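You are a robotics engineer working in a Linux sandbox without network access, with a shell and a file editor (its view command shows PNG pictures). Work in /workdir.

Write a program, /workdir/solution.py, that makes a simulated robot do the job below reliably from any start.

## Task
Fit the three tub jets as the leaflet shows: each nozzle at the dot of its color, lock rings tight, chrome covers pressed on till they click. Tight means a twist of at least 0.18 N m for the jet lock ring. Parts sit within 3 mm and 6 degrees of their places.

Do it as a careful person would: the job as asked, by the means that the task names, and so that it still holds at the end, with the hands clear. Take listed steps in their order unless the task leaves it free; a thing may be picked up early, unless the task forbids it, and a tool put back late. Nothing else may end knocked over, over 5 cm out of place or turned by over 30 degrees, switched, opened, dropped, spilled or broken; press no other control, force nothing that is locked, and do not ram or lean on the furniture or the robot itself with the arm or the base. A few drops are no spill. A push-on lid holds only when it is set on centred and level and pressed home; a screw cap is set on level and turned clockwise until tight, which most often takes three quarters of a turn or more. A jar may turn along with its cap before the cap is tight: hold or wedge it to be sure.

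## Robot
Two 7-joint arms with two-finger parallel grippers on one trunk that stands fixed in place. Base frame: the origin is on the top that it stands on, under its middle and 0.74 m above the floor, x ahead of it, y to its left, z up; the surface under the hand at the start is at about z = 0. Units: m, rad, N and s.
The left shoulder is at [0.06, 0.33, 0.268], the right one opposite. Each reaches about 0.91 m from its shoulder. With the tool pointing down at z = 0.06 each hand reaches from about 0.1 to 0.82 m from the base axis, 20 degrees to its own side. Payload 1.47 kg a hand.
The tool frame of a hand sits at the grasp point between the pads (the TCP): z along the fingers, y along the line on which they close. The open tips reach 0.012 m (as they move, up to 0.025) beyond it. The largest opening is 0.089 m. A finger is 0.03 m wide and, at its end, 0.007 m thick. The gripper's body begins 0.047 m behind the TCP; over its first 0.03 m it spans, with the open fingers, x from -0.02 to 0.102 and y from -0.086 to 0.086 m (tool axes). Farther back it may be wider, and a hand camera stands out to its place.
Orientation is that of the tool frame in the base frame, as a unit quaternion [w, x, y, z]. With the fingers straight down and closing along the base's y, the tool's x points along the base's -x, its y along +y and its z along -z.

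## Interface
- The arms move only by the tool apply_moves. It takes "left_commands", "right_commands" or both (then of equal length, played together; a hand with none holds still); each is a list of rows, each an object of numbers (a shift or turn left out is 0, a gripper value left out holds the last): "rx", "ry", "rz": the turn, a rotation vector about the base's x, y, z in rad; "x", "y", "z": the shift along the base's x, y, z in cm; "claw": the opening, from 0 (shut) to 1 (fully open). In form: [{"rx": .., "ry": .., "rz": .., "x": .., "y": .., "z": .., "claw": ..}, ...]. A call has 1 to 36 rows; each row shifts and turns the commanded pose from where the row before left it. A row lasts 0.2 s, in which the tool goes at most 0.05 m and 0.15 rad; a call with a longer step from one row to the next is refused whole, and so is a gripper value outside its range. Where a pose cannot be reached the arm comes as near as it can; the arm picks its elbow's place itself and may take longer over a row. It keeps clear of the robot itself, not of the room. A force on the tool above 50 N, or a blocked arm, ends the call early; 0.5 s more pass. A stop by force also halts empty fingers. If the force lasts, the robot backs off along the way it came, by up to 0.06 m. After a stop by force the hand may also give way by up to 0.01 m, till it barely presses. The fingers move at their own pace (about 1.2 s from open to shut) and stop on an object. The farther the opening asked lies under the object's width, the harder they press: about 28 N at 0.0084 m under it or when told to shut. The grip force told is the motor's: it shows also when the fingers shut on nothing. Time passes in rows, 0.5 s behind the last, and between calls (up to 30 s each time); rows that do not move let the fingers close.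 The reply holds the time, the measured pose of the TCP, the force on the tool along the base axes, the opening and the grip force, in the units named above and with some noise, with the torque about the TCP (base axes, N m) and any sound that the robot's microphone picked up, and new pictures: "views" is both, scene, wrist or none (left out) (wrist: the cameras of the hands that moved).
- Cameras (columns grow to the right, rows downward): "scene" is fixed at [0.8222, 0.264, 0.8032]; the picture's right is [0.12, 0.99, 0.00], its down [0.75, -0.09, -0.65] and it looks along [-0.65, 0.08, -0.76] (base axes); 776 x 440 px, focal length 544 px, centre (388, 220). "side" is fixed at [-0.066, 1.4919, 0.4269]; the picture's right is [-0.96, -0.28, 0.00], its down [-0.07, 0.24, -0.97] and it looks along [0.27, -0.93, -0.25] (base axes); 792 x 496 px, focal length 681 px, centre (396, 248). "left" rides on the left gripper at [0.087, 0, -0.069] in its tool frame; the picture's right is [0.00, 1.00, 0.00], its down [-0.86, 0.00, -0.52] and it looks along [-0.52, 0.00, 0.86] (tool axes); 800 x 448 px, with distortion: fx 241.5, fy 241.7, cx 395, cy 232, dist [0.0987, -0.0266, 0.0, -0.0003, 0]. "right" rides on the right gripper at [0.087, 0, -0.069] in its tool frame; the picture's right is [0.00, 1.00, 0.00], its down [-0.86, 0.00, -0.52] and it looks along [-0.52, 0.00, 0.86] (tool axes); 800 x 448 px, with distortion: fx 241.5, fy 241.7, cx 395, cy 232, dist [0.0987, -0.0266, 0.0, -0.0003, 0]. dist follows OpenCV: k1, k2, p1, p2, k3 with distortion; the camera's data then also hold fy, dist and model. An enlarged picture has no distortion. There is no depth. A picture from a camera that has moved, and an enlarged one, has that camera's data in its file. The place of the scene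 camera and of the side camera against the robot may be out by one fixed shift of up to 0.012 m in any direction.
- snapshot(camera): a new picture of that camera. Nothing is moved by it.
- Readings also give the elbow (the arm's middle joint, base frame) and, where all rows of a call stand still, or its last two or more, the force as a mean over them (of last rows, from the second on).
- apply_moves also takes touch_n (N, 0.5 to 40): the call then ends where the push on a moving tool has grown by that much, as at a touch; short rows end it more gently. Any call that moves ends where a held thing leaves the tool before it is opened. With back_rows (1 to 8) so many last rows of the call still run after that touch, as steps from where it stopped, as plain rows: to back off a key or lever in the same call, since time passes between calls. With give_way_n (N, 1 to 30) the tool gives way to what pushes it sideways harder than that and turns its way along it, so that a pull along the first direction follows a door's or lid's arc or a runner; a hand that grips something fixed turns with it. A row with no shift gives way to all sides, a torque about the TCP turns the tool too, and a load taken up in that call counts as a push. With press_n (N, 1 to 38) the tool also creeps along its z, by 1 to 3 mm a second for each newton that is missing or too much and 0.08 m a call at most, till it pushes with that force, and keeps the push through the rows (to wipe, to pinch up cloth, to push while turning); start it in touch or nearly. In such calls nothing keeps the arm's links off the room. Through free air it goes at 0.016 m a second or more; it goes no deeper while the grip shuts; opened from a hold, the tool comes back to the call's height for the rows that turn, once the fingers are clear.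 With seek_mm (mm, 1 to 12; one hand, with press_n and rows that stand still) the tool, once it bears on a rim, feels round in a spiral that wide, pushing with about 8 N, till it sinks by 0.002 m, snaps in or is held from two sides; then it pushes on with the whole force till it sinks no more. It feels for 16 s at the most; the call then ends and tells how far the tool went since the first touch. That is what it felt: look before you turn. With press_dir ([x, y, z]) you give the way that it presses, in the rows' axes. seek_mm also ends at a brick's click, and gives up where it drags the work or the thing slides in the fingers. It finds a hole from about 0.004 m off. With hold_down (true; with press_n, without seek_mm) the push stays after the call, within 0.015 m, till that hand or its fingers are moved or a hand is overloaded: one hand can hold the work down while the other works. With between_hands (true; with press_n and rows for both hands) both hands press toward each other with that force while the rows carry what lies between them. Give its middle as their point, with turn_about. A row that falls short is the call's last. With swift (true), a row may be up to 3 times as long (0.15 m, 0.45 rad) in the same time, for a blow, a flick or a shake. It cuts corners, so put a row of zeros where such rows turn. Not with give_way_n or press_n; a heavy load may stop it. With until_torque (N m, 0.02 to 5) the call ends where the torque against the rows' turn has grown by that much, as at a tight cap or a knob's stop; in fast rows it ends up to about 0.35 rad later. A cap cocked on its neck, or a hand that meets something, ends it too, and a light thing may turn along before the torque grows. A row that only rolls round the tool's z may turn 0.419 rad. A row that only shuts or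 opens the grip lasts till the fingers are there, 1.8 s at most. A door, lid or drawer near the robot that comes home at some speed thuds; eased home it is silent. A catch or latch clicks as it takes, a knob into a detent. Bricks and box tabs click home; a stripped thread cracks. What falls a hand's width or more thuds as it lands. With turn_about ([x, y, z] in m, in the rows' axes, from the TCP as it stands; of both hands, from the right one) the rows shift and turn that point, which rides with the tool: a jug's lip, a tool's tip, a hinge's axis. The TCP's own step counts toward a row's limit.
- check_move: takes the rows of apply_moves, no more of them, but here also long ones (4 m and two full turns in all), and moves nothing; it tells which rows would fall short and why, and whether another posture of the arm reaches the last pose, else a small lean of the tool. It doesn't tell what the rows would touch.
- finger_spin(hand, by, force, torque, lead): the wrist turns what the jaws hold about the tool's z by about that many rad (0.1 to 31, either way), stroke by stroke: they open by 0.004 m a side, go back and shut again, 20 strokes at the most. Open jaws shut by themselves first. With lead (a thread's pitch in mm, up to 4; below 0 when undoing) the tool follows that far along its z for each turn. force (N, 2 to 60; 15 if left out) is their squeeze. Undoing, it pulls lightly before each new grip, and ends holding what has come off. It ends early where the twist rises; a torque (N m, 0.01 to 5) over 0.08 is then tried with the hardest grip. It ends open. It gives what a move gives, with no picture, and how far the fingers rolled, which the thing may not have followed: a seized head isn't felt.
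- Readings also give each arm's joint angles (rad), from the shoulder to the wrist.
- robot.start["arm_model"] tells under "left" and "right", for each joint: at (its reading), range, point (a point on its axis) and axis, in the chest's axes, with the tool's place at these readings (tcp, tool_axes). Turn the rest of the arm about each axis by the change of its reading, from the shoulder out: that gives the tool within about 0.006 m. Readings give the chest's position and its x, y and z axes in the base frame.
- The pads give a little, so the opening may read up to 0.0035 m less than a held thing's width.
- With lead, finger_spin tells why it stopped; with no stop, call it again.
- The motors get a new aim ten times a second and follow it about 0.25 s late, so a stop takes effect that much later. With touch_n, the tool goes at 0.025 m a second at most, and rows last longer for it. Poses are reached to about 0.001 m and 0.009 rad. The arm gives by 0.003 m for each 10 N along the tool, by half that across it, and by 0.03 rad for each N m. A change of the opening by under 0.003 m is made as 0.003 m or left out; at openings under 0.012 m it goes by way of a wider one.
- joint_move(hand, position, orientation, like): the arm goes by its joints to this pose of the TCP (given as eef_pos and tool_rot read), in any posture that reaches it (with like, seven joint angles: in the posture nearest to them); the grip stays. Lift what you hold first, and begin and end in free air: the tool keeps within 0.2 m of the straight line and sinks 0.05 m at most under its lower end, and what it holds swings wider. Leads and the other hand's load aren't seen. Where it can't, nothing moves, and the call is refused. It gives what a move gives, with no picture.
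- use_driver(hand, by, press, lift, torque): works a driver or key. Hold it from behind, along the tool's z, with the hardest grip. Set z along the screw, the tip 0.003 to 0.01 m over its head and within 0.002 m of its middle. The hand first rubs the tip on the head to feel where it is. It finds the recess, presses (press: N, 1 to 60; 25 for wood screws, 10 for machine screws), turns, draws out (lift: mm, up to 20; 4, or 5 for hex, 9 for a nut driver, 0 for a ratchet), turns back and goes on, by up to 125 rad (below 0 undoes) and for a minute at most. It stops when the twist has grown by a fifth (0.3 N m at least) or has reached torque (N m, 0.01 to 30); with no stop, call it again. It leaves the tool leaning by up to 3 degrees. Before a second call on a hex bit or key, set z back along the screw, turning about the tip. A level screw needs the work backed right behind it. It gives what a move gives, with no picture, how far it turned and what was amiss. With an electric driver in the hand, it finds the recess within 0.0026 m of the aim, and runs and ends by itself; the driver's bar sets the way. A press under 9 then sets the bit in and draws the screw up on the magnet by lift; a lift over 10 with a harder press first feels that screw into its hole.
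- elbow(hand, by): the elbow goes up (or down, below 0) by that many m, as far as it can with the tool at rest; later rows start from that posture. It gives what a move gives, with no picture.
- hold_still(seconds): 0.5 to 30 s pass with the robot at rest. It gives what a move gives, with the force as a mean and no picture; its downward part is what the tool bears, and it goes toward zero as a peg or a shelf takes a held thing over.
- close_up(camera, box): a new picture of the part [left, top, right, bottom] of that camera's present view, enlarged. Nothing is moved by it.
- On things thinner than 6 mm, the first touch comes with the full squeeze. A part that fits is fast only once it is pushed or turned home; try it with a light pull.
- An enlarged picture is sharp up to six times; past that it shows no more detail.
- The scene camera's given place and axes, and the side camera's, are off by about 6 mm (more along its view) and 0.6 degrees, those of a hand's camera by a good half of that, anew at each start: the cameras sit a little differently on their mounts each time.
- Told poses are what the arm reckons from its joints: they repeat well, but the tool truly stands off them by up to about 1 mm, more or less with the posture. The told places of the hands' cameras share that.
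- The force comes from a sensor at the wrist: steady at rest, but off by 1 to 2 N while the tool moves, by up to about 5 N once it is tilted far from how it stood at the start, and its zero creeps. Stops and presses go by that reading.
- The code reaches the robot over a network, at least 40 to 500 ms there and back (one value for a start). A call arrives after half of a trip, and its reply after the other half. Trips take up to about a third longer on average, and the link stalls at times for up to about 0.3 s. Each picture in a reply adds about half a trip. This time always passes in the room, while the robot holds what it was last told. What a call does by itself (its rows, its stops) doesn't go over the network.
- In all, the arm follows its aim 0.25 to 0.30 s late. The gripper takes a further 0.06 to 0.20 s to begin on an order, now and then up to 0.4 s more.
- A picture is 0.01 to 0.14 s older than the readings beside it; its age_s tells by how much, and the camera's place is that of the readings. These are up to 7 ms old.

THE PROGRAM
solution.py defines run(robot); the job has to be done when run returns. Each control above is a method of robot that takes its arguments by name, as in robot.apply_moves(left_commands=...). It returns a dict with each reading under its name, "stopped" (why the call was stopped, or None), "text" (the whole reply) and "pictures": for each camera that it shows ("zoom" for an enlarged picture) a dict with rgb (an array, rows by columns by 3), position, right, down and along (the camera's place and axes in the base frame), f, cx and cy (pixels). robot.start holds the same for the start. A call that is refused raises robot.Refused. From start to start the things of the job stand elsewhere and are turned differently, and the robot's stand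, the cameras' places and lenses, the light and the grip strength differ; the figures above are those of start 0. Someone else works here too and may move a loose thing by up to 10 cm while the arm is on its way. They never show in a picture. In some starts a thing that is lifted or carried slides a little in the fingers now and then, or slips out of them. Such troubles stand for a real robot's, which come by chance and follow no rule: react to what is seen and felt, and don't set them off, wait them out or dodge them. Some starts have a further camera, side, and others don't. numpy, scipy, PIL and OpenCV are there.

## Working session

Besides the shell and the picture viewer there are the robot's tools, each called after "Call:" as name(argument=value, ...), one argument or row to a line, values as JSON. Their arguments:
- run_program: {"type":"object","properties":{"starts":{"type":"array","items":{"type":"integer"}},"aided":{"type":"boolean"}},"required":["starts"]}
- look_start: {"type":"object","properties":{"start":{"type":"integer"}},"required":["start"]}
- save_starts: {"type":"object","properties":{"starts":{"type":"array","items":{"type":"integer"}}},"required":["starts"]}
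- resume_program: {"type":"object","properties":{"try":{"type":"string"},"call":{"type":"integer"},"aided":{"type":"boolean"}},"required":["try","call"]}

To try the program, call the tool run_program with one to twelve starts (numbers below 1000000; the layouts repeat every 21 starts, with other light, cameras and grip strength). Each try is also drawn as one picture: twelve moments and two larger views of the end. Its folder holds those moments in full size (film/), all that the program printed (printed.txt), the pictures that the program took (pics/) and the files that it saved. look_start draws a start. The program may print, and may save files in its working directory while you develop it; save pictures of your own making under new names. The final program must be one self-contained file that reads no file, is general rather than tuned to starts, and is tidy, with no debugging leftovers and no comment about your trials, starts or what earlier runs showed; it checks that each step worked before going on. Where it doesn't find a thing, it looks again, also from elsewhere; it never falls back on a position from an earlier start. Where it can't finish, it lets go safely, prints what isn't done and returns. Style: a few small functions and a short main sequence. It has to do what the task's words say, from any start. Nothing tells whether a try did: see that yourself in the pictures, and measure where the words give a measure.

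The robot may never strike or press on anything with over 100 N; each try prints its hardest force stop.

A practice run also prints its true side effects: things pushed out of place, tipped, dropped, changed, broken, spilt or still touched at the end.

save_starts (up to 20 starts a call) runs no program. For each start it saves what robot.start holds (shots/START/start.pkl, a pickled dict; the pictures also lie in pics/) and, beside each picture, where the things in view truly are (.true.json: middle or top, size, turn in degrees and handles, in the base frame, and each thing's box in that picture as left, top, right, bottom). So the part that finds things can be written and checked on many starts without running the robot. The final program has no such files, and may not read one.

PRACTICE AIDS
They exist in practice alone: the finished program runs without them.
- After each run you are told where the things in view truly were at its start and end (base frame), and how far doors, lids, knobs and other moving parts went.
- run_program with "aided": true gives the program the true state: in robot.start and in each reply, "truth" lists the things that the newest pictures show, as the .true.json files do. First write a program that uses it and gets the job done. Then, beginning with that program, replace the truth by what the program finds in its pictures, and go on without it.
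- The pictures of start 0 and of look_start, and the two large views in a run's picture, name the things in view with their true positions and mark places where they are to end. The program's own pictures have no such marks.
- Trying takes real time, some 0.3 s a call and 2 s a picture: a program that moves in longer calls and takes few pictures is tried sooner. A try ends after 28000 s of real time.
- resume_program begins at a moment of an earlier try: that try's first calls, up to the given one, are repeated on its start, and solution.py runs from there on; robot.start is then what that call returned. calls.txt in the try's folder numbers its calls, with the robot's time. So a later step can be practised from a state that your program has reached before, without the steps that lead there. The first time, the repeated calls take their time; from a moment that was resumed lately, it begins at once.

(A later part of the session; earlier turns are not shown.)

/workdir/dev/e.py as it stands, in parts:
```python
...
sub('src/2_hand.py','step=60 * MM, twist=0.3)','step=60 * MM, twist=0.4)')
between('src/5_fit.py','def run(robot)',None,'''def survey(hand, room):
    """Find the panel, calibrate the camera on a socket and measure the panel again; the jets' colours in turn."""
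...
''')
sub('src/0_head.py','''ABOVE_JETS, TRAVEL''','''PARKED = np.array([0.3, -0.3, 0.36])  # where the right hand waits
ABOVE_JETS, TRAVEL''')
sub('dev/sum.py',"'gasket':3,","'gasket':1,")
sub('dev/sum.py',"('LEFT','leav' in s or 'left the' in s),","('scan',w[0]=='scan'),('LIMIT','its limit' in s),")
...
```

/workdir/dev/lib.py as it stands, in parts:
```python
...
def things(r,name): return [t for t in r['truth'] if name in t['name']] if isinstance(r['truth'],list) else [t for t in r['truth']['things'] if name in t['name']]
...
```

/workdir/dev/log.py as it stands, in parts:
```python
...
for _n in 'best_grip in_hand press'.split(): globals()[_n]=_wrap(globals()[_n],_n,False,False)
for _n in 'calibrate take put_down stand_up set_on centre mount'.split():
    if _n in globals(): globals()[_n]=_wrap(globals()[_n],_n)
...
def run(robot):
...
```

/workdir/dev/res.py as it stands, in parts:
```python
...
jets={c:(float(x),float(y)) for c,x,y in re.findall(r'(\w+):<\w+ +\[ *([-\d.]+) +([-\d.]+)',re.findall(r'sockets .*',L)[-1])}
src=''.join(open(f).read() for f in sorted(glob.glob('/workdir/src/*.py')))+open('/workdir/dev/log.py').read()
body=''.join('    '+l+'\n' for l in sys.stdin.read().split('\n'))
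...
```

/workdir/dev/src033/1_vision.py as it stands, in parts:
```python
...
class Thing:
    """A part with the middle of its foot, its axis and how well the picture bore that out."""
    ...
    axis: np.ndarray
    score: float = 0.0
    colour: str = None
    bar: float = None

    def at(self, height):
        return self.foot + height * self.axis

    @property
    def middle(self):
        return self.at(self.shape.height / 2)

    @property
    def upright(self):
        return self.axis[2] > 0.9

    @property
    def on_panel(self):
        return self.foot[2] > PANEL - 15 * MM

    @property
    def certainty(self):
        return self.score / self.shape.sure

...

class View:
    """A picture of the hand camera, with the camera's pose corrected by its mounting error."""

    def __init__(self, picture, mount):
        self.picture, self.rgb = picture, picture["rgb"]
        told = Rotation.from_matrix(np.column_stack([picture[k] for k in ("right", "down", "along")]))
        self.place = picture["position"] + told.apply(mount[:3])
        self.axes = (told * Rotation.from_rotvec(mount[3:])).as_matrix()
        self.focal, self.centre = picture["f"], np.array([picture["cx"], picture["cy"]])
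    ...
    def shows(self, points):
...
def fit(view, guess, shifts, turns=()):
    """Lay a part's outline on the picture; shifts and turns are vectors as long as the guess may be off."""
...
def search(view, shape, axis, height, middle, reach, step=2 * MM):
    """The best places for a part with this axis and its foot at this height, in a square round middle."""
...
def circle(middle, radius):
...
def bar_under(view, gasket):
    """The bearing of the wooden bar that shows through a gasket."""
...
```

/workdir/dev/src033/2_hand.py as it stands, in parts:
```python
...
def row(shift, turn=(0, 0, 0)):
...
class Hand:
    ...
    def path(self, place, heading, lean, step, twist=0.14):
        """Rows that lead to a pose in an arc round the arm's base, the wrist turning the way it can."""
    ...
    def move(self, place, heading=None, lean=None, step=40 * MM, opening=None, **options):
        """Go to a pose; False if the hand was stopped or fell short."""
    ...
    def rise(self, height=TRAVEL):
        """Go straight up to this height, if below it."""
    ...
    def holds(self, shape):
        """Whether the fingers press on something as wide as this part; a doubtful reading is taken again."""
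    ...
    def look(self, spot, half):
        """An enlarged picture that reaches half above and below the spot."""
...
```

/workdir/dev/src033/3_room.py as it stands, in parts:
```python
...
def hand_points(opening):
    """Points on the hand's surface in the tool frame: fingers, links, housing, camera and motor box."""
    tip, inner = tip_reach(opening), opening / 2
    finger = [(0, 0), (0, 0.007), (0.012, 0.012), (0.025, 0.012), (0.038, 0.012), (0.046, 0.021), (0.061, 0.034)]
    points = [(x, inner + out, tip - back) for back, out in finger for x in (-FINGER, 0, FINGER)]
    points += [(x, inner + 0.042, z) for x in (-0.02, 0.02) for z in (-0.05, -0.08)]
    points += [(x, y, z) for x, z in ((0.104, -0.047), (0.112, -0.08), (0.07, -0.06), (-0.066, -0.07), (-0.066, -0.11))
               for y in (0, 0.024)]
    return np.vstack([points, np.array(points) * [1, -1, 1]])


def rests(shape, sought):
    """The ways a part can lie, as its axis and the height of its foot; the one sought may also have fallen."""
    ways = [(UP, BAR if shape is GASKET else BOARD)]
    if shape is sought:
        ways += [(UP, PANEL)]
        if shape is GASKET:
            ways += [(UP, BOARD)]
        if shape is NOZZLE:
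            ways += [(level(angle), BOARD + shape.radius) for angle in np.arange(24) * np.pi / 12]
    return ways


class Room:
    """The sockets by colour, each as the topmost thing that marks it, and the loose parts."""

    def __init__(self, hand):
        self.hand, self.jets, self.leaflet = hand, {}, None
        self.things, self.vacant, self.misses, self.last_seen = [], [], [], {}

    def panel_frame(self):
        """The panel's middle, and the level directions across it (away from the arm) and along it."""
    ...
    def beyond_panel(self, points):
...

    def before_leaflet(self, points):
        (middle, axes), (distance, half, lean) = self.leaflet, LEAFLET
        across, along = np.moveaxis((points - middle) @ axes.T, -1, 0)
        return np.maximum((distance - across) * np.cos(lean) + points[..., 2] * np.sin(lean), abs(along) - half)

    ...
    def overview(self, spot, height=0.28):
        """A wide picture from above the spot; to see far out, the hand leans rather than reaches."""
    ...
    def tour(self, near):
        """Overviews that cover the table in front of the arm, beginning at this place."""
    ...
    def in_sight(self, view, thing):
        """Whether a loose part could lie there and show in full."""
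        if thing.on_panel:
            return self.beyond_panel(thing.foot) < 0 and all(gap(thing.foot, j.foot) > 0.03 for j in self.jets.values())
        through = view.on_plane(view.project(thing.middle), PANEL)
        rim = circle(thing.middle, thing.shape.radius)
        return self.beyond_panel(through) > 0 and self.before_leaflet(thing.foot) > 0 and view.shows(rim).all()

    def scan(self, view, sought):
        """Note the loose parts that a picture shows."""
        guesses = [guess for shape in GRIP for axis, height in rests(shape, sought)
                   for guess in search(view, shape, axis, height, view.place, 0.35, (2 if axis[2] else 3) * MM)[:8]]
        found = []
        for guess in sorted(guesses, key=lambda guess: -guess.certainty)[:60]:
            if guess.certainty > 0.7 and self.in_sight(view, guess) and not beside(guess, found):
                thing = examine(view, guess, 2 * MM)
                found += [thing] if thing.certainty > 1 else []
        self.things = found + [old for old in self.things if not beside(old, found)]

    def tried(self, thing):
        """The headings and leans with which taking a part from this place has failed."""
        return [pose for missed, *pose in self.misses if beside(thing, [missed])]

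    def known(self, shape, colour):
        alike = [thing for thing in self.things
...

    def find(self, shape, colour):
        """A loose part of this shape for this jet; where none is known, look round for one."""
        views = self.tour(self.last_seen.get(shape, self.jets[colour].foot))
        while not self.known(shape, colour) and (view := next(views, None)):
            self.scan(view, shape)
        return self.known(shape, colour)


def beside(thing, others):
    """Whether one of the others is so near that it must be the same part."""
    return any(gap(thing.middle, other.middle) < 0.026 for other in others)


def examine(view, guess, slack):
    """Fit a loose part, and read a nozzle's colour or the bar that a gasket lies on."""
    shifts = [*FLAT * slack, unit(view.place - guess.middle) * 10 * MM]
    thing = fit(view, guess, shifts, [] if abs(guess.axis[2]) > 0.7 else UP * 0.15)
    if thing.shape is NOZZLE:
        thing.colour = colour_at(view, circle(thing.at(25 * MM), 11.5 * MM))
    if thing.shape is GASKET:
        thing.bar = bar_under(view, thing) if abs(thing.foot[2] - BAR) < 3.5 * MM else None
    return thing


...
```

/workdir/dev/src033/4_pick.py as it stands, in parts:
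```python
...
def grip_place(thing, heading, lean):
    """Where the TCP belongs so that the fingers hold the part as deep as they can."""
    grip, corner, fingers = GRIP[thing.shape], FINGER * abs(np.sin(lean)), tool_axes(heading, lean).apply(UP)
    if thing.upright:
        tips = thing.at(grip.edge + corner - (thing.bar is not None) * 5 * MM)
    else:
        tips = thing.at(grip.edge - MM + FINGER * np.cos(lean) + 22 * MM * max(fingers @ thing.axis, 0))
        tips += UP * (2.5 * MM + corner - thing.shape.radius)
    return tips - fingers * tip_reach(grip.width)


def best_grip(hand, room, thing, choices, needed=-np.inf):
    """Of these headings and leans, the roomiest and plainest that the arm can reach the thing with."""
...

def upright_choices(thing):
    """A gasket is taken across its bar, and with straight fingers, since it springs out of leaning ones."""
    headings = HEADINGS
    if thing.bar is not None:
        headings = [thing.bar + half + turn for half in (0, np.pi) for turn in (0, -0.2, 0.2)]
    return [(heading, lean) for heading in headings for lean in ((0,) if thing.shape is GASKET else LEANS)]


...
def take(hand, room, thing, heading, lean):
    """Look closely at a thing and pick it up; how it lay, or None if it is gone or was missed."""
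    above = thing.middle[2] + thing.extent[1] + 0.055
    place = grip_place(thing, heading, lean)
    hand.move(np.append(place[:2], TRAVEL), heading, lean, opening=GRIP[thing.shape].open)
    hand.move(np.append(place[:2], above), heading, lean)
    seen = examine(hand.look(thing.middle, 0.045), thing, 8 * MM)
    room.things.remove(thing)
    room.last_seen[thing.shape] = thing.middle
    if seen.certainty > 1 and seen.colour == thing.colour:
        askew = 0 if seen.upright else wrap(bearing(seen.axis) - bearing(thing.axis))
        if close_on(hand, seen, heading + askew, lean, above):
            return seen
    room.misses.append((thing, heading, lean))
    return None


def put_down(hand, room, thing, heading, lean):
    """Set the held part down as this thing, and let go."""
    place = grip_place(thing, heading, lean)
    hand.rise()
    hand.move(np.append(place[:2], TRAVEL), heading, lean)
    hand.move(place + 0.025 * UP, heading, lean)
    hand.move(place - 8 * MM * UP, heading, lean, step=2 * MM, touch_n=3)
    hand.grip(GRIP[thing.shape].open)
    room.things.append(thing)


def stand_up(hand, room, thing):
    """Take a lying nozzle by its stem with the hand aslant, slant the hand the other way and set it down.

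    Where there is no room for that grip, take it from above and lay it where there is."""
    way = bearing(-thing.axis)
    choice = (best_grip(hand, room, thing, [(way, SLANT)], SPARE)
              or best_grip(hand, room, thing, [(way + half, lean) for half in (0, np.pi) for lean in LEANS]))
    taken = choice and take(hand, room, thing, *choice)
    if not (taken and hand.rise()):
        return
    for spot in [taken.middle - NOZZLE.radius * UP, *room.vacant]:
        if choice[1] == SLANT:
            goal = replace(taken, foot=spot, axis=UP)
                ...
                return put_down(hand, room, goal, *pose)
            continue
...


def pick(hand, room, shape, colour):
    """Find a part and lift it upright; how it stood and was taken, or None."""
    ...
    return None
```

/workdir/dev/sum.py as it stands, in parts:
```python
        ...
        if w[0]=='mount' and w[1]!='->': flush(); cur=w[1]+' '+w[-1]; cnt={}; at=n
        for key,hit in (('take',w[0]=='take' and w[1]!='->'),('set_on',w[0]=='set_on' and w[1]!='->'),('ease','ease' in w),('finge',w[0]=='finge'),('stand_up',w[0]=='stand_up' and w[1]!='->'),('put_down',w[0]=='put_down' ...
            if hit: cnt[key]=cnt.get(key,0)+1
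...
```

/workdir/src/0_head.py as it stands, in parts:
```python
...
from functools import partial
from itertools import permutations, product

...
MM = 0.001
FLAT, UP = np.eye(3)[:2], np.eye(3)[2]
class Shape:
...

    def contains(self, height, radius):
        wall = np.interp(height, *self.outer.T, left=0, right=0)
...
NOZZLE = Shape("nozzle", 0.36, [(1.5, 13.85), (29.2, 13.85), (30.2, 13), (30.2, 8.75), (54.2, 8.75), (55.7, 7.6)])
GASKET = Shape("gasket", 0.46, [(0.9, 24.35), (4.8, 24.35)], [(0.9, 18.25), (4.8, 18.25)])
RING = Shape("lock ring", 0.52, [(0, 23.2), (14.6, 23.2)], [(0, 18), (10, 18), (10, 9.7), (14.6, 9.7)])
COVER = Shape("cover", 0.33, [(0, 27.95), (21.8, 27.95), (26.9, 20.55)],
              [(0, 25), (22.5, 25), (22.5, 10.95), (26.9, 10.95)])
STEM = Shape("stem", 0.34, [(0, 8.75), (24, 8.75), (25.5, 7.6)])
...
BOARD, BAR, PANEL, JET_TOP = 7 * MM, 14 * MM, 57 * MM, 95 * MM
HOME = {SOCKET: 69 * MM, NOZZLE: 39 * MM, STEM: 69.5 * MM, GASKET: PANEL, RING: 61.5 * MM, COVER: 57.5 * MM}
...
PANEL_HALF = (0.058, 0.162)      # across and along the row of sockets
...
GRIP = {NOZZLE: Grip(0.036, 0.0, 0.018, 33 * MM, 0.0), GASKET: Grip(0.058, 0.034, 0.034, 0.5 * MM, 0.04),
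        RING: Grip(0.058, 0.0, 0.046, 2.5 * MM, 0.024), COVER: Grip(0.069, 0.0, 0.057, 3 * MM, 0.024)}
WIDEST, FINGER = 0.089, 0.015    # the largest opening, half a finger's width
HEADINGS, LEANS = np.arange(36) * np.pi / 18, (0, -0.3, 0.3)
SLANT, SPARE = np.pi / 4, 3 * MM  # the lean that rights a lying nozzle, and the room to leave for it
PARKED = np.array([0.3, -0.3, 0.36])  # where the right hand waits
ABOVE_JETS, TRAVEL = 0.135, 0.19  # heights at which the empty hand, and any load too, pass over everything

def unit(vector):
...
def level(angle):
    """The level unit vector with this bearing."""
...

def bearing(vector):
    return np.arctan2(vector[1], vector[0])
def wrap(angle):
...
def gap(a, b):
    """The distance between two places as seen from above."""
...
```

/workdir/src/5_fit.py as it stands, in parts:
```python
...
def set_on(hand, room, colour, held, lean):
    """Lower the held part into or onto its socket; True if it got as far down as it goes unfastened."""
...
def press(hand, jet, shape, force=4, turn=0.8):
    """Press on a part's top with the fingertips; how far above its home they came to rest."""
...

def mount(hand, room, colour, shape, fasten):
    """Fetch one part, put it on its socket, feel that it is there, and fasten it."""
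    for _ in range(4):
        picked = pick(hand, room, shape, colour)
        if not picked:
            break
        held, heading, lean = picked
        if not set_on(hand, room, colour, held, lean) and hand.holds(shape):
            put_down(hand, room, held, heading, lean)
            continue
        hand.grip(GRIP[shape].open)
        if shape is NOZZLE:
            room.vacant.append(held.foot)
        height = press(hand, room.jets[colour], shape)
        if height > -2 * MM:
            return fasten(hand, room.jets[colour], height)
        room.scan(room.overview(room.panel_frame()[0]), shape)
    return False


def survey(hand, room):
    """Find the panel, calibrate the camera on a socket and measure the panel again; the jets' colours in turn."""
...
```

```bash
cd /workdir; python3 - <<'EOF'
import sys; sys.path.insert(0,'dev')
def sub(p,old,new):
    s=open(p).read(); assert s.count(old)==1,(p,old,s.count(old)); open(p,'w').write(s.replace(old,new))
sub('src/0_head.py','''    def contains(self, height, radius):''','''    def rest_height(self, axis):
        """How high its middle lies above what bears it."""
        return self.radius * np.hypot(*axis[:2]) + self.height / 2 * abs(axis[2])

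    def contains(self, height, radius):''')
sub('src/0_head.py','''def bearing(vector):''','''def tipped(tilt, heading):
    """The axis of a part whose foot has swung by this angle toward the heading."""
    return UP * np.cos(tilt) - level(heading) * np.sin(tilt)


def bearing(vector):''')
sub('src/1_vision.py','''        return self.axis[2] > 0.9
''','''        return self.axis[2] > 0.995

    @property
    def bottom(self):
        return self.middle[2] - self.shape.rest_height(self.axis)
''')
sub('src/1_vision.py','''        return self.foot[2] > PANEL - 15 * MM''','''        return self.bottom > PANEL - 15 * MM''')
s=open('src/1_vision.py').read()
a=s.index('    @property\n    def extent'); b=s.index('class View')
s=s[:a]+'''    @property
    def extent(self):
        """How far it reaches from its middle, sideways and upward."""
        lying = abs(self.axis[2]) < 0.9
        return np.hypot(self.shape.radius, lying * self.shape.height / 2), self.shape.rest_height(self.axis)


'''+s[b:]
open('src/1_vision.py','w').write(s)
s=open('src/3_room.py').read()
a=s.index('def rests'); b=s.index('class Room')
s=s[:a]+'''def rests(shape, sought, fallen):
    """The ways a part can lie, as its axis and the height of its foot; there are more for one that has fallen."""
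    supports, tilts = {BAR if shape is GASKET else BOARD}, [0]
    if shape is sought and shape in fallen:
        supports, tilts = {BOARD, PANEL, *supports}, np.arange(3 if shape is GASKET else 7) * np.pi / 6
    if shape is sought is NOZZLE:
        tilts = [0, np.pi / 2]
    axes = [tipped(tilt, heading) for tilt in tilts
            for heading in np.linspace(-np.pi, np.pi, int(23.5 * np.sin(tilt)) + 1, endpoint=False)]
    return [(axis, top + shape.rest_height(axis) - shape.height / 2 * axis[2]) for top in supports for axis in axes]


'''+s[b:]
open('src/3_room.py','w').write(s)
sub('src/3_room.py','''self.misses, self.last_seen = [], [], [], {}''','''self.misses, self.last_seen, self.fallen = [], [], [], {}, set()''')
sub('src/3_room.py','''rests(shape, sought)
                   for guess in search(view, shape, axis, height, view.place, 0.35, (2 if axis[2] else 3) * MM)[:8]]''','''rests(shape, sought, self.fallen)
                   for guess in search(view, shape, axis, height, view.place, 0.35, (3 - abs(axis[2])) * MM)[:8]]''')
sub('src/3_room.py','''thing = examine(view, guess, 2 * MM)''','''thing = examine(view, guess, 2 * MM, guess.shape in self.fallen)''')
sub('src/3_room.py','''all(gap(thing.foot, j.foot) > 0.03 for j in self.jets.values())''','''all(gap(thing.middle, j.foot) > 0.02 for j in self.jets.values())''')
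sub('src/3_room.py','''def examine(view, guess, slack):
    """Fit a loose part, and read a nozzle's colour or the bar that a gasket lies on."""
    shifts = [*FLAT * slack, unit(view.place - guess.middle) * 10 * MM]
    thing = fit(view, guess, shifts, [] if abs(guess.axis[2]) > 0.7 else UP * 0.15)
''','''def examine(view, guess, slack, fallen):
    """Fit a loose part, and read a nozzle's colour or the bar that a gasket lies on."""
    shifts = [*FLAT * slack, unit(view.place - guess.middle) * 10 * MM]
    thing = fit(view, guess, shifts, [] if abs(guess.axis[2]) > 0.995 else UP * 0.15)
    if fallen and (askew := fit(view, guess, shifts, np.eye(3) * 0.3)).score > thing.score + 0.08:
        thing = askew
''')
sub('src/4_pick.py','thing, 8 * MM)','thing, 8 * MM, thing.shape in room.fallen)')
EOF
cat > dev/ev.py <<'EOF'
# ev.py RUN START... : the scan on the pictures taken after each practice drop
import sys,glob,re,os,json,time
for f in sorted(glob.glob('/workdir/src/[0-4]*.py')): exec(compile(open(f).read(),f,'exec'),globals())
from PIL import Image
np.set_printoptions(precision=2, suppress=True, linewidth=160)
SH={'nozzle':NOZZLE,'gasket':GASKET,'ring':RING,'cover':COVER}
def load(run):
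    d=f'/workdir/runs/{run}'; L=open(d+'/log.txt').read()
    fs=sorted(glob.glob(d+'/pics/*_zoom.png'),key=lambda f:int(os.path.basename(f).split('_')[0]))
    mount=np.array(eval(re.findall(r'camera mount (.*)',L)[-1]))
    jets={c:Thing(STEM,np.array([float(x)*MM,float(y)*MM,HOME[STEM]]),UP) for c,x,y in re.findall(r'(\w+):<\w+ +\[ *([-\d.]+) +([-\d.]+)',re.findall(r'sockets .*',L)[1])}
    def view(k):
        j=json.load(open(fs[k-1][:-3]+'json')); j={a:np.array(b) if isinstance(b,list) else b for a,b in j.items()}; j['rgb']=np.array(Image.open(fs[k-1]).convert('RGB')); return View(j,mount)
    class H: base=np.array([0.06,0.33,0])
    def room():
        r=Room(H()); r.jets=jets; r.leaflet=r.panel_frame(); return r
    return L.split('\n'),view,room
def fmt(t,mid=0): return f"{t.shape.name[-6:]}{np.round((t.middle-mid)*1000).astype(int)} t{np.degrees(np.arccos(np.clip(t.axis[2],-1,1))):.0f} s{t.score:.2f}"
def job(run):
    L,view,room=load(run); out=[]
    for i,l in enumerate(L):
        m=re.search(r'DROP \w+ (?:lock )?(\w+) row.*?\]: [\w ]*?(nozzle|gasket|ring|cover) \[ *([-\d.]+) +([-\d.]+) +([-\d.]+) *\] tilt (\d+)',l)
        if not m or float(m[5])<0: continue
        sh=SH[m[1]]; mid=room().panel_frame()[0]; true=mid+np.array([float(m[k]) for k in (3,4,5)])*MM
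        pics=[]
        for a,b in zip(L[i:],L[i+1:]):
            if re.search(r'mount ->|take -> <',a): break
            if 'picture #' in a and ' scan' in b: pics.append(int(a.split('#')[1]))
        seen=[k for k in pics if view(k).shows(circle(true,sh.radius)).all()]
        hits=[]; ph=[]; t0=time.time(); use=seen[:3]+[k for k in pics if k not in seen][:2]
        for k in use:
            r=room(); r.fallen={sh}; r.scan(view(k),sh)
            near=[t for t in r.things if gap(t.middle,true)<0.02]
            if k in seen: hits.append(fmt(near[0],true) if near else '-')
            ph+=[f'#{k} '+fmt(t,mid) for t in r.things if t not in near and t.shape is sh and (not t.upright or t.on_panel)]
        out.append(f"{run[-6:]} {m[1]} {m[3]},{m[4]},{m[5]} t{m[6]} {seen[:3]}: {' | '.join(hits)}"+(f"\n      OTHERS {' | '.join(ph[:4])} ({len(ph)})" if ph else '')+f' {(time.time()-t0)/max(len(use),1):.0f}s')
    return out
if __name__=='__main__':
    from multiprocessing import Pool
    cv2.setNumThreads(1)
    for o in Pool(6).map(job,[f'{sys.argv[1]}_start{s}' for s in sys.argv[2:]]): print('\n'.join(o))
EOF
nproc; OMP_NUM_THREADS=1 OPENBLAS_NUM_THREADS=1 timeout 570 python3 dev/ev.py 035 0 2 4 6 7 9 2>&1 | cut -c1-200 | head -70
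```

```text
2
start0 nozzle 24.7,145.2,71. t90 [17, 19, 26]: nozzle[ 0  3 -4] t90 s0.50 | nozzle[ 1 -5 -9] t90 s0.43 | nozzle[1 1 0] t90 s0.38 10s
start0 nozzle -47.1,251.4,21. t90 [45, 46]: nozzle[0 1 0] t90 s0.49 | nozzle[0 1 2] t90 s0.46
      OTHERS #45 nozzle[ 25 146  70] t90 s0.38 | #46 nozzle[ 26 145  69] t90 s0.42 | #44 nozzle[ 25 148  67] t90 s0.50 (3) 8s
start0 nozzle 78.1,127.7,21. t90 [58, 59, 61]: nozzle[0 0 1] t90 s0.45 | nozzle[ 0 -1 -1] t90 s0.39 | nozzle[ 0  0 -2] t90 s0.40
      OTHERS #58 nozzle[ 25 142  64] t90 s0.45 | #59 nozzle[ 10 121  60] t90 s0.38 | #57 nozzle[ 25 147  67] t90 s0.49 | #72 nozzle[ 28 147  67] t90 s0.52 (4) 8s
start0 gasket -37.7,-22.7,60. t0 [96, 97]: gasket[ 0 -2 -2] t0 s0.69 | gasket[ 0 -2 -1] t0 s0.67
      OTHERS #96 gasket[-123  -15   19] t60 s0.48 | #96 gasket[ -24 -187   45] t58 s0.69 | #97 gasket[-126  -49   20] t56 s0.48 | #97 gasket[-55  54  69] t60 s0.60 (4) 21s
start0 ring 128.3,-6.5,15. t180 [105]: k ring[ 0 -1  0] t180 s0.60
      OTHERS #105 k ring[235 135  24] t92 s0.53 | #104 k ring[  64 -101   86] t93 s0.69 | #104 k ring[63 43 71] t93 s0.69 | #104 k ring[  61 -137   30] t93 s0.68 (5) 30s
start2 nozzle 88.7,101.4,21. t90 [23, 24]: nozzle[1 1 2] t90 s0.38 | nozzle[1 0 2] t90 s0.43 9s
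start2 nozzle -15.2,260.5,21. t90 [36, 37]: - | nozzle[1 0 4] t90 s0.45
      OTHERS #36 nozzle[-18 236  22] t95 s0.38 (1) 9s
start2 gasket -44.1,-188.4,13. t171 [75, 76]: - | gasket[ 1 -1  0] t9 s0.65
      OTHERS #75 gasket[-123  -27   19] t60 s0.52 | #75 gasket[  43 -156   69] t60 s0.50 | #75 gasket[-83  43  29] t66 s0.59 | #75 gasket[  5 178  27] t61 s0.55 (6) 18s
start2 gasket 37.9,-187.3,13. t171 [83, 84, 85]: - | gasket[ 1 -1  1] t9 s0.65 | gasket[ 1 -1 -3] t0 s0.62
      OTHERS #83 gasket[-123  -17   19] t60 s0.48 | #83 gasket[-85  63  28] t64 s0.75 | #84 gasket[ -43 -190   13] t9 s0.49 | #84 gasket[ -88 -210   24] t68 s0.67 (14) 19s
start2 ring 95.7,-25.3,15. t0 []: 
      OTHERS #131 k ring[ 62 -42  42] t92 s0.70 | #131 k ring[62 -9 41] t92 s0.71 | #131 k ring[61 53 23] t92 s0.70 | #131 k ring[ 61 137  21] t92 s0.68 (9) 26s
start2 cover 102.6,-111.3,21. t0 [140]: cover[ 1 -1  1] t0 s0.52
      OTHERS #139 cover[-104  -14   28] t59 s0.36 | #139 cover[ -17 -188   37] t60 s0.43 | #139 cover[ 70 -98  82] t92 s0.55 | #139 cover[ 67 -26  23] t93 s0.56 (10) 24s
start4 nozzle -32.5,3.3,71. t90 [17, 26]: nozzle[0 1 0] t90 s0.47 | nozzle[0 1 0] t90 s0.47 10s
start4 nozzle -3.5,171.5,35. t0 [44, 45, 46]: - | nozzle[1 2 3] t0 s0.50 | nozzle[1 1 3] t0 s0.57
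      OTHERS #44 nozzle[-32   4  71] t90 s0.47 (1) 8s
start4 nozzle 37.6,-54.4,85. t0 [83, 84]: nozzle[1 0 1] t0 s0.44 | nozzle[1 0 1] t0 s0.51
      OTHERS #83 nozzle[-33   4  70] t90 s0.47 (1) 7s
start4 gasket -33.3,-130.4,60. t0 [91, 92]: gasket[1 0 0] t0 s0.59 | gasket[1 0 0] t0 s0.70
      OTHERS #91 gasket[ -36 -201   22] t57 s0.64 | #91 gasket[ -22 -170   70] t57 s0.52 | #91 gasket[-80  54  36] t64 s0.68 (3) 19s
start4 ring 125.6,16.6,15. t0 []: 
      OTHERS #98 k ring[  61 -137   35] t94 s0.65 | #98 k ring[ -16 -153   84] t60 s0.74 | #98 k ring[ -33 -186   27] t120 s0.73 | #98 k ring[-76  12  25] t117 s0.65 (6) 31s
start4 cover 165.5,-88.4,21. t180 [107]: cover[1 0 0] t180 s0.51
      OTHERS #107 cover[ 263 -125   38] t88 s0.37 | #107 cover[ 230 -255   26] t90 s0.45 | #107 cover[ 230 -213   44] t90 s0.42 | #106 cover[-40   9  82] t116 s0.35 (10) 32s
start6 nozzle 127.8,124.9,21. t90 [28, 29, 31]: nozzle[-1  1  0] t90 s0.43 | nozzle[-1  1  0] t90 s0.53 | nozzle[-1  0  0] t90 s0.52 9s
start6 nozzle -157.3,283.,14. t90 [52, 53]: nozzle[0 0 1] t90 s0.60 | nozzle[0 0 0] t90 s0.49 8s
start6 nozzle 50.7,271.,21. t90 [68, 69, 71]: - | - | nozzle[ 0  0 -1] t90 s0.42 8s
start6 gasket -32.3,-187.9,13. t171 [86, 87]: - | gasket[ 3 -1  5] t9 s0.62
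      OTHERS #86 gasket[  42 -150   77] t60 s0.53 | #86 gasket[ 22 179  23] t62 s0.73 | #86 gasket[  -9 -175   34] t60 s0.64 | #86 gasket[-86 206  25] t63 s0.63 (4) 19s
start6 gasket -35.3,-25.9,60. t0 [94, 95, 97]: gasket[1 0 1] t0 s0.62 | gasket[1 0 0] t0 s0.65 | gasket[1 1 1] t0 s0.63
      OTHERS #94 gasket[ 11 177  28] t62 s0.54 | #95 gasket[-50  61  78] t60 s0.66 (2) 21s
start6 ring -113.2,-142.8,11. t9 [141]: -
      OTHERS #141 k ring[  61 -117   24] t93 s0.65 | #141 k ring[62 -9 38] t93 s0.65 | #141 k ring[ 61 120  23] t93 s0.64 (3) 22s
start6 ring 152.5,28.2,15. t180 [153, 163, 181]: gasket[-2 -4 -8] t0 s0.55 | gasket[-1  8 -9] t0 s0.50 | k ring[ 1 -1  1] t180 s0.68
      OTHERS #163 k ring[  51 -213   19] t83 s0.57 | #181 k ring[  56 -213   20] t83 s0.56 | #149 k ring[61 -8 21] t93 s0.67 | #149 k ring[ 61 106  28] t93 s0.62 (4) 13s
start6 cover 150.8,-97.7,21. t180 [204, 206]: cover[ 0  0 -2] t180 s0.35 | cover[-1  4 -1] t180 s0.36
      OTHERS #206 cover[  -8 -334   31] t97 s0.41 | #203 cover[-94 -15  45] t59 s0.33 | #203 cover[ 43 -82  90] t87 s0.34 | #203 cover[ 43 -19  80] t87 s0.52 (9) 14s
start7 nozzle -13.4,129.8,85. t0 [40, 41]: nozzle[0 1 0] t0 s0.50 | nozzle[0 1 1] t0 s0.51 8s
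start7 gasket -21.3,-150.3,60. t0 [75, 76]: gasket[1 0 0] t0 s0.70 | gasket[0 0 0] t0 s0.67 22s
start7 ring 33.5,-1.2,72. t19 []:  0s
start9 nozzle 47.3,-44.1,85. t0 [24, 25]: nozzle[0 0 1] t0 s0.46 | nozzle[0 0 0] t0 s0.50 8s
start9 nozzle 1.3,295.,21. t90 [33, 34, 36]: nozzle[1 0 0] t90 s0.41 | - | -
      OTHERS #36 nozzle[  7 270  21] t90 s0.55 (1) 10s
start9 nozzle -54.6,281.1,21. t90 [49, 50]: nozzle[-1  0  2] t90 s0.39 | nozzle[1 2 8] t90 s0.37 7s
start9 gasket -29.4,-181.8,10. t180 [69, 70, 72]: gasket[ -6 -15  17] t60 s0.47 | gasket[ 0  0 -1] t0 s0.61 | gasket[-1 -2 -1] t0 s0.59
      OTHERS #69 gasket[-124  -28   19] t60 s0.47 | #69 gasket[  42 -152   74] t60 s0.55 | #69 gasket[-88  63  21] t65 s0.72 | #69 gasket[-61  62  75] t64 s0.66 (5) 17s
start9 gasket 30.8,-190.8,14. t171 [85, 86, 87]: - | gasket[ 1 -1  1] t10 s0.64 | gasket[ 1  0 -3] t0 s0.55
      OTHERS #86 gasket[ -31 -188   14] t9 s0.55 | #86 gasket[   7 -151   39] t57 s0.70 | #87 gasket[ -28 -189   19] t53 s0.49 | #108 gasket[ 120 -372   43] t64 s0.51 (7) 19s
start9 ring 31.3,-178.8,31. t130 [151]: -
      OTHERS #151 k ring[62 18 21] t93 s0.67 | #151 k ring[ 62 -49  25] t93 s0.67 | #151 k ring[ 61 123  20] t93 s0.65 | #151 k ring[  63 -134   38] t93 s0.68 (5) 21s
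start9 cover 112.4,-179.9,21. t0 [160]: cover[ 1  0 -1] t0 s0.50
      OTHERS #160 cover[  77 -103   27] t120 s0.38 | #159 cover[-93  -3  38] t65 s0.51 | #159 cover[ 69 -69  35] t93 s0.53 | #159 cover[ 71 100  84] t93 s0.52 (7) 18s
```

```bash
cd /workdir; python3 - <<'EOF'
def sub(p,old,new):
    s=open(p).read(); assert s.count(old)==1,(p,old,s.count(old)); open(p,'w').write(s.replace(old,new))
def between(p,a,b,new):
    s=open(p).read(); i=s.index(a); j=s.index(b,i) if b else len(s); open(p,'w').write(s[:i]+new+s[j:])
between('src/3_room.py','def rests','class Room','''def rests(shape, sought, fallen):
    """The ways a part can lie, as its axis and the height of its foot; there are more for one that has fallen."""
    supports, axes = {BAR if shape is GASKET else BOARD}, [UP]
    if shape is sought is NOZZLE:
        axes += [level(angle) for angle in np.arange(24) * np.pi / 12]
    if shape in fallen:
        supports |= {BOARD, PANEL}
        axes += [-UP] * (shape in (RING, COVER))
    return [(axis, resting(shape, top * UP, axis).foot[2]) for top in supports for axis in axes]


''')
between('src/3_room.py','    def scan','    def tried','''    def scan(self, view, sought):
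        """Note the loose parts that a picture shows, of the sought kind and those that come after it."""
        kinds = list(GRIP)[list(GRIP).index(sought):]
        guesses = [guess for shape in kinds for axis, height in rests(shape, sought, self.fallen)
                   for guess in search(view, shape, axis, height, view.place, 0.35, (2 if axis[2] else 3) * MM)[:8]]
        fits, found = {}, []
        for guess in sorted(guesses, key=lambda guess: -guess.certainty)[:60]:
            alike = fits.setdefault((guess.shape, guess.axis[2]), [])
            if guess.certainty > 0.7 and self.in_sight(view, guess) and not beside(guess, alike):
                thing = examine(view, guess, 2 * MM, guess.shape in self.fallen)
                alike += [thing] if thing.certainty > 1 else []
        for thing in sorted(chain(*fits.values()), key=lambda thing: -thing.certainty) + self.things:
            found += [] if beside(thing, found) else [thing]
        self.things = found

''')
sub('src/0_head.py','import permutations, product','import chain, permutations, product')
sub('src/1_vision.py','''class View:''','''def resting(shape, spot, axis):
    """A part that lies on this spot with this axis."""
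    return Thing(shape, spot + shape.rest_height(axis) * UP - shape.height / 2 * axis, axis)


class View:''')
s=open('dev/ev.py').read().replace('seen[:3]','seen[:4]').replace('[:2]\n','[:3]\n'); open('dev/ev.py','w').write(s)
EOF
OMP_NUM_THREADS=1 OPENBLAS_NUM_THREADS=1 timeout 570 python3 dev/ev.py 035 0 2 4 6 7 9 2>&1 | cut -c1-200 | grep -v "^start. nozzle\|OTHERS #[0-9]* nozzle" | head -50
```

```text
start0 gasket -37.7,-22.7,60. t0 [96, 97]: gasket[ 0 -2 -2] t0 s0.69 | gasket[ 0 -2 -1] t0 s0.67 1s
start0 ring 128.3,-6.5,15. t180 [105]: k ring[ 0 -1  0] t180 s0.60 1s
start2 gasket -44.1,-188.4,13. t171 [75, 76]: - | gasket[ 1 -1  0] t9 s0.65 2s
start2 gasket 37.9,-187.3,13. t171 [83, 84, 85, 87]: - | gasket[ 1 -1  1] t9 s0.65 | gasket[ 1 -1 -3] t0 s0.62 | gasket[ 1 -1 -3] t0 s0.67
      OTHERS #84 gasket[ -43 -190   13] t9 s0.49 | #85 gasket[ -42 -190   15] t9 s0.61 (2) 2s
start2 ring 95.7,-25.3,15. t0 []:  2s
start2 cover 102.6,-111.3,21. t0 [140]: cover[ 1 -1  1] t0 s0.52 2s
start4 gasket -33.3,-130.4,60. t0 [91, 92]: gasket[1 0 0] t0 s0.59 | gasket[1 0 0] t0 s0.70 1s
start4 ring 125.6,16.6,15. t0 []:  1s
start4 cover 165.5,-88.4,21. t180 [107]: cover[1 0 0] t180 s0.51 1s
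start6 gasket -32.3,-187.9,13. t171 [86, 87]: - | gasket[ 3 -1  5] t9 s0.62 1s
start6 gasket -35.3,-25.9,60. t0 [94, 95, 97, 98]: gasket[1 0 1] t0 s0.62 | gasket[1 0 0] t0 s0.65 | gasket[1 1 1] t0 s0.63 | gasket[1 0 1] t0 s0.63 1s
start6 ring -113.2,-142.8,11. t9 [141]: k ring[1 0 2] t9 s0.75 1s
start6 ring 152.5,28.2,15. t180 [153, 163, 181, 183]: k ring[0 0 2] t180 s0.70 | k ring[ 0 -1  0] t180 s0.66 | k ring[ 1 -1  1] t180 s0.68 | k ring[0 0 1] t180 s0.71
      OTHERS #149 k ring[-112 -142   13] t10 s0.76 (1) 1s
start6 cover 150.8,-97.7,21. t180 [204, 206]: cover[ 0  0 -2] t180 s0.35 | cover[-1  4 -1] t180 s0.36 1s
start7 gasket -21.3,-150.3,60. t0 [75, 76]: gasket[1 0 0] t0 s0.70 | gasket[0 0 0] t0 s0.67 2s
start7 ring 33.5,-1.2,72. t19 []:  0s
start9 gasket -29.4,-181.8,10. t180 [69, 70, 72, 74]: - | gasket[ 0  0 -1] t0 s0.61 | gasket[-1 -2 -1] t0 s0.59 | gasket[-1 -1  0] t0 s0.59 2s
start9 gasket 30.8,-190.8,14. t171 [85, 86, 87, 89]: - | gasket[ 1 -1  1] t10 s0.64 | gasket[ 1  0 -3] t0 s0.55 | gasket[ 1  0 -4] t0 s0.59
      OTHERS #86 gasket[ -31 -188   14] t9 s0.55 | #87 gasket[ -30 -188   17] t9 s0.60 (2) 1s
start9 ring 31.3,-178.8,31. t130 [151]: - 1s
start9 cover 112.4,-179.9,21. t0 [160]: cover[ 1  0 -1] t0 s0.50 2s
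```

```bash
cd /workdir; python3 - <<'EOF'
def sub(p,old,new):
    s=open(p).read(); assert s.count(old)==1,(p,old,s.count(old)); open(p,'w').write(s.replace(old,new))
def between(p,a,b,new):
    s=open(p).read(); i=s.index(a); j=s.index(b,i) if b else len(s); open(p,'w').write(s[:i]+new+s[j:])
V,R,P,F,H='src/1_vision.py','src/3_room.py','src/4_pick.py','src/5_fit.py','src/0_head.py'
sub(V,'''        return self.axis[2] > 0.995
''','''        return self.axis[2] > 0.995

    @property
    def tilted(self):
        return abs(self.axis[2]) < 0.995
''')
sub(R,"[] if abs(guess.axis[2]) > 0.995 else UP * 0.15)","UP * 0.15 if guess.tilted else [])")
sub(R,"    if fallen and (askew","    fallen = fallen and guess.shape is not NOZZLE\n    if fallen and (askew")
sub(R,'''thing.bar = bar_under(view, thing) if abs(thing.foot[2] - BAR) < 3.5 * MM else None''','''thing.bar = bar_under(view, thing) if abs(thing.bottom - BAR) < 3.5 * MM else None''')
sub(R,'''fingers, links, housing, camera and motor box."""''','''fingers, links, housing, camera, motor box and wrist."""''')
sub(R,'''    return np.vstack([points, np.array''','''    points += [(x, 0.03, z) for x in (-0.045, 0.045) for z in (-0.15, -0.2, -0.25, -0.3)]
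    return np.vstack([points, np.array''')
sub(R,'''    def before_leaflet(self''','''    def way_out(self, thing):
        """The shift that brings a thing out from under the panel's rim."""
        middle, axes = self.panel_frame()
        offset = (thing.middle - middle) @ axes.T
        side = np.argmax(abs(offset) - PANEL_HALF)
        return axes[side] * np.sign(offset[side]) * max(0.036 - self.beyond_panel(thing.middle), 0) * (not thing.on_panel)

    def before_leaflet(self''')
between(R,'    def find(self','def beside','''    def find(self, shape, colour):
        """A loose part of this shape for this jet; where none is known, look round, and then again for a fallen one."""
        for _ in range(2):
            views = self.tour(self.last_seen.get(shape, self.jets[colour].foot))
            while not self.known(shape, colour) and (view := next(views, None)):
                self.scan(view, shape)
            if thing := self.known(shape, colour):
                return thing
            self.fallen.add(shape)
            self.misses.clear()
        return None


''')
sub(H,'''SLANT, SPARE = np.pi / 4, 3 * MM  # the lean that rights a lying nozzle, and the room to leave for it
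''','''SLANT, SPARE = np.pi / 4, 3 * MM  # the lean that rights a lying nozzle, and the room to leave for it
TIPPING = (1.0, -0.6)            # the leans with which an upturned part is taken and set down
''')
sub(P,'''    else:
        tips = thing.at(grip.edge - MM''','''    elif thing.shape is NOZZLE:
        tips = thing.at(grip.edge - MM''')
sub(P,'''    return tips - fingers * tip_reach''','''    else:
        tips = thing.middle + FINGER * fingers
        tips[2] = max(tips[2], thing.bottom + 2.5 * MM + corner)
    return tips - fingers * tip_reach''')
between(P,'def upright_choices','def put_down','''def plain_choices(thing):
    """A gasket is taken across its bar, and with straight fingers, since it springs out of leaning ones."""
    way, headings = bearing(thing.axis) if thing.tilted else thing.bar, HEADINGS
    if way is not None:
        headings = [way + half + turn for half in (0, np.pi) for turn in ((0,) if thing.tilted else (0, -0.2, 0.2))]
    return list(product(headings, (0,) if thing.shape is GASKET else LEANS))


def close_on(hand, room, thing, heading, lean):
    """Go down on the thing, close on it and lift it; False if it was missed."""
    grip, place = GRIP[thing.shape], grip_place(thing, heading, lean)
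    hand.move(np.append(place[:2], hand.place[2]), heading, lean)
    hand.move(place, heading, lean, step=4 * MM, touch_n=5)
    if np.linalg.norm(hand.tcp - place) < 2.5 * MM:
        hand.grip(grip.shut)
        if hand.opening < grip.width + 4 * MM and hand.holds(thing.shape):
            hand.move(place + room.way_out(thing) + 0.03 * UP)
            return hand.rise(ABOVE_JETS) and hand.holds(thing.shape)
        hand.grip(grip.open)
    return False


def take(hand, room, thing, heading, lean):
    """Look closely at a thing and pick it up; how it lay, or None if it is gone or was missed."""
    place = grip_place(thing, heading, lean)
    hand.move(np.append(place[:2], TRAVEL), heading, lean, opening=GRIP[thing.shape].open)
    hand.move(np.append(place[:2], thing.middle[2] + thing.extent[1] + 0.055), heading, lean, step=5 * MM, touch_n=5)
    seen = examine(hand.look(thing.middle, 0.045), thing, 8 * MM, thing.shape in room.fallen)
    room.things.remove(thing)
    room.last_seen[thing.shape] = thing.middle
    if seen.certainty > 1 and seen.colour == thing.colour:
        askew = wrap(2 * (bearing(seen.axis) - heading)) / 2 if seen.tilted else 0
        if close_on(hand, room, seen, heading + askew, lean):
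            return seen
    room.misses.append((thing, heading, lean))
    return None


''')
sub(P,'''    hand.grip(GRIP[thing.shape].open)
    room.things.append(thing)
''','''    hand.grip(GRIP[thing.shape].open)
    room.things = [other for other in room.things if not beside(other, [thing])] + [thing]
''')
sub(P,'''    choice = (best_grip(hand, room, thing, [(way, SLANT)], SPARE)
              or best_grip(hand, room, thing, [(way + half, lean) for half in (0, np.pi) for lean in LEANS]))''','''    choice = best_grip(hand, room, thing, [(way, SLANT)], SPARE) or best_grip(hand, room, thing, plain_choices(thing))''')
sub(P,'''    for spot in [taken.middle - NOZZLE.radius * UP, *room.vacant]:''','''    for spot in [taken.middle - NOZZLE.radius * UP] * (not taken.on_panel) + room.vacant:''')
between(P,'def pick(',None,'''def turn_over(hand, room, held):
    """Set a fallen part down on a free place; tip an upturned one onto its edge, and from there onto its foot."""
    tilts = (np.pi, np.pi / 2, 0) if held.axis[2] < 0 else (0,)
    for spot, turn in product(room.vacant, (1.5, -1.5, 1, -1, 2, -2)):
        heading = bearing(spot - hand.base) + turn
        stages = [resting(held.shape, spot, tipped(tilt, heading)) for tilt in tilts]
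        if all(best_grip(hand, room, stages[0], [(heading, lean)], 2 * SPARE) for lean in TIPPING):
            put_down(hand, room, stages[0], heading, hand.lean)
            for now, then in zip(stages, stages[1:]):
                hand.move(grip_place(now, heading, TIPPING[0]), heading, TIPPING[0])
                hand.grip(GRIP[held.shape].shut)
                put_down(hand, room, then, heading, TIPPING[1])
            return
    put_down(hand, room, held, hand.heading, hand.lean)


def pick(hand, room, shape, colour):
    """Find a part and lift it upright; how it stood and was taken, or None."""
    for _ in range(12):
        if not (thing := room.find(shape, colour)):
            break
        room.scan(room.overview(thing.middle, 0.23), shape)
        if not (thing := room.known(shape, colour)):
            continue
        if shape is NOZZLE and thing.tilted:
            stand_up(hand, room, thing)
        elif choice := best_grip(hand, room, thing, plain_choices(thing)):
            if (taken := take(hand, room, thing, *choice)) and taken.upright:
                return taken, *choice
            if taken:
                turn_over(hand, room, taken)
    return None
''')
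between(F,'def mount','def survey','''def mount(hand, room, colour, shape, fasten):
    """Fetch one part, put it on its socket, feel that it is there, and fasten it."""
    for _ in range(4):
        if not (picked := pick(hand, room, shape, colour)):
            break
        held, heading, lean = picked
        if not set_on(hand, room, colour, held, lean) and hand.holds(shape):
            put_down(hand, room, held, heading, lean)
            continue
        hand.grip(GRIP[shape].open)
        if shape is NOZZLE and not held.on_panel:
            room.vacant.append(held.foot)
        jet = room.jets[colour]
        if gap(hand.tcp, jet.foot) < 0.025 and (height := press(hand, jet, shape)) > -2 * MM:
            return fasten(hand, jet, height)
        room.fallen.add(shape)
        room.scan(room.overview(room.panel_frame()[0]), shape)
    return False


''')
p='dev/log.py'; s=open(p).read().replace("put_down stand_up set_on","put_down stand_up turn_over set_on"); open(p,'w').write(s)
p='dev/sum.py'; s=open(p).read().replace("('put_down',w[0]","('turn_over',w[0]=='turn_over' and w[1]!='->'),('put_down',w[0]"); open(p,'w').write(s)
EOF
grep -n "DROP\|mount ->" runs/035_start0/log.txt | tail -3 | cut -c1-100; grep -n "DROP" runs/035_start4/log.txt | tail -1 | cut -c1-100;  dev/lg.sh 035_start6 "DROP yellow lock" 6 120; dev/lg.sh 035_start0 "DROP yellow lock" 8 120
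```

```text
393:403 [ 722.4] mount -> True
405:421 [ 746.4]     DROP yellow lock ring row 3/4 at [  7.1 -24.9 140.6]: jet lock ring [128.3  -6.
454:511 [1191.6] mount -> False
391:458 [ 858.1]     DROP grey cover row 2/3 at [  -4.  -114.1  139.1]: chrome jet cover [165.5 -88.
823 DROP yellow lock ring row 5/9 at [67.5 33.1 140.5]: jet lock ring [152.5 28.2 15.] tilt 180
825 fit <stem [252.3 349.1 69.5] s=0.43> moved [0.3 0.6 0.]
828 set_on -> False
836 apply 4 p=[252.5 349. 95.5] w=0.024 ff=0.1 F=[-1.1, 0.2, 0.8] row 15: touch 
836 press (lock ring) -> -0.0055
839 scan 0.6s 
421 DROP yellow lock ring row 3/4 at [7.1 -24.9 140.6]: jet lock ring [128.3 -6.5 15.] tilt 180
424 fit <stem [254. 349.4 69.5] s=0.46> moved [0.1 0.2 0.]
427 set_on -> False
435 apply 4 p=[254.2 348.9 95.5] w=0.0237 ff=0.0 F=[-0.6, 0.1, 0.8] row 15: touch 
435 press (lock ring) -> -0.0055
438 scan 0.6s 
440 scan 0.5s <lock ring [429.7 597.1 7.6] s=0.81> <lock ring [427.7 498.6 7.9] s=0.82> <lock ring [383.4 344.2 8.5] s=0
441 best_grip -> (1.2217, 0)
```

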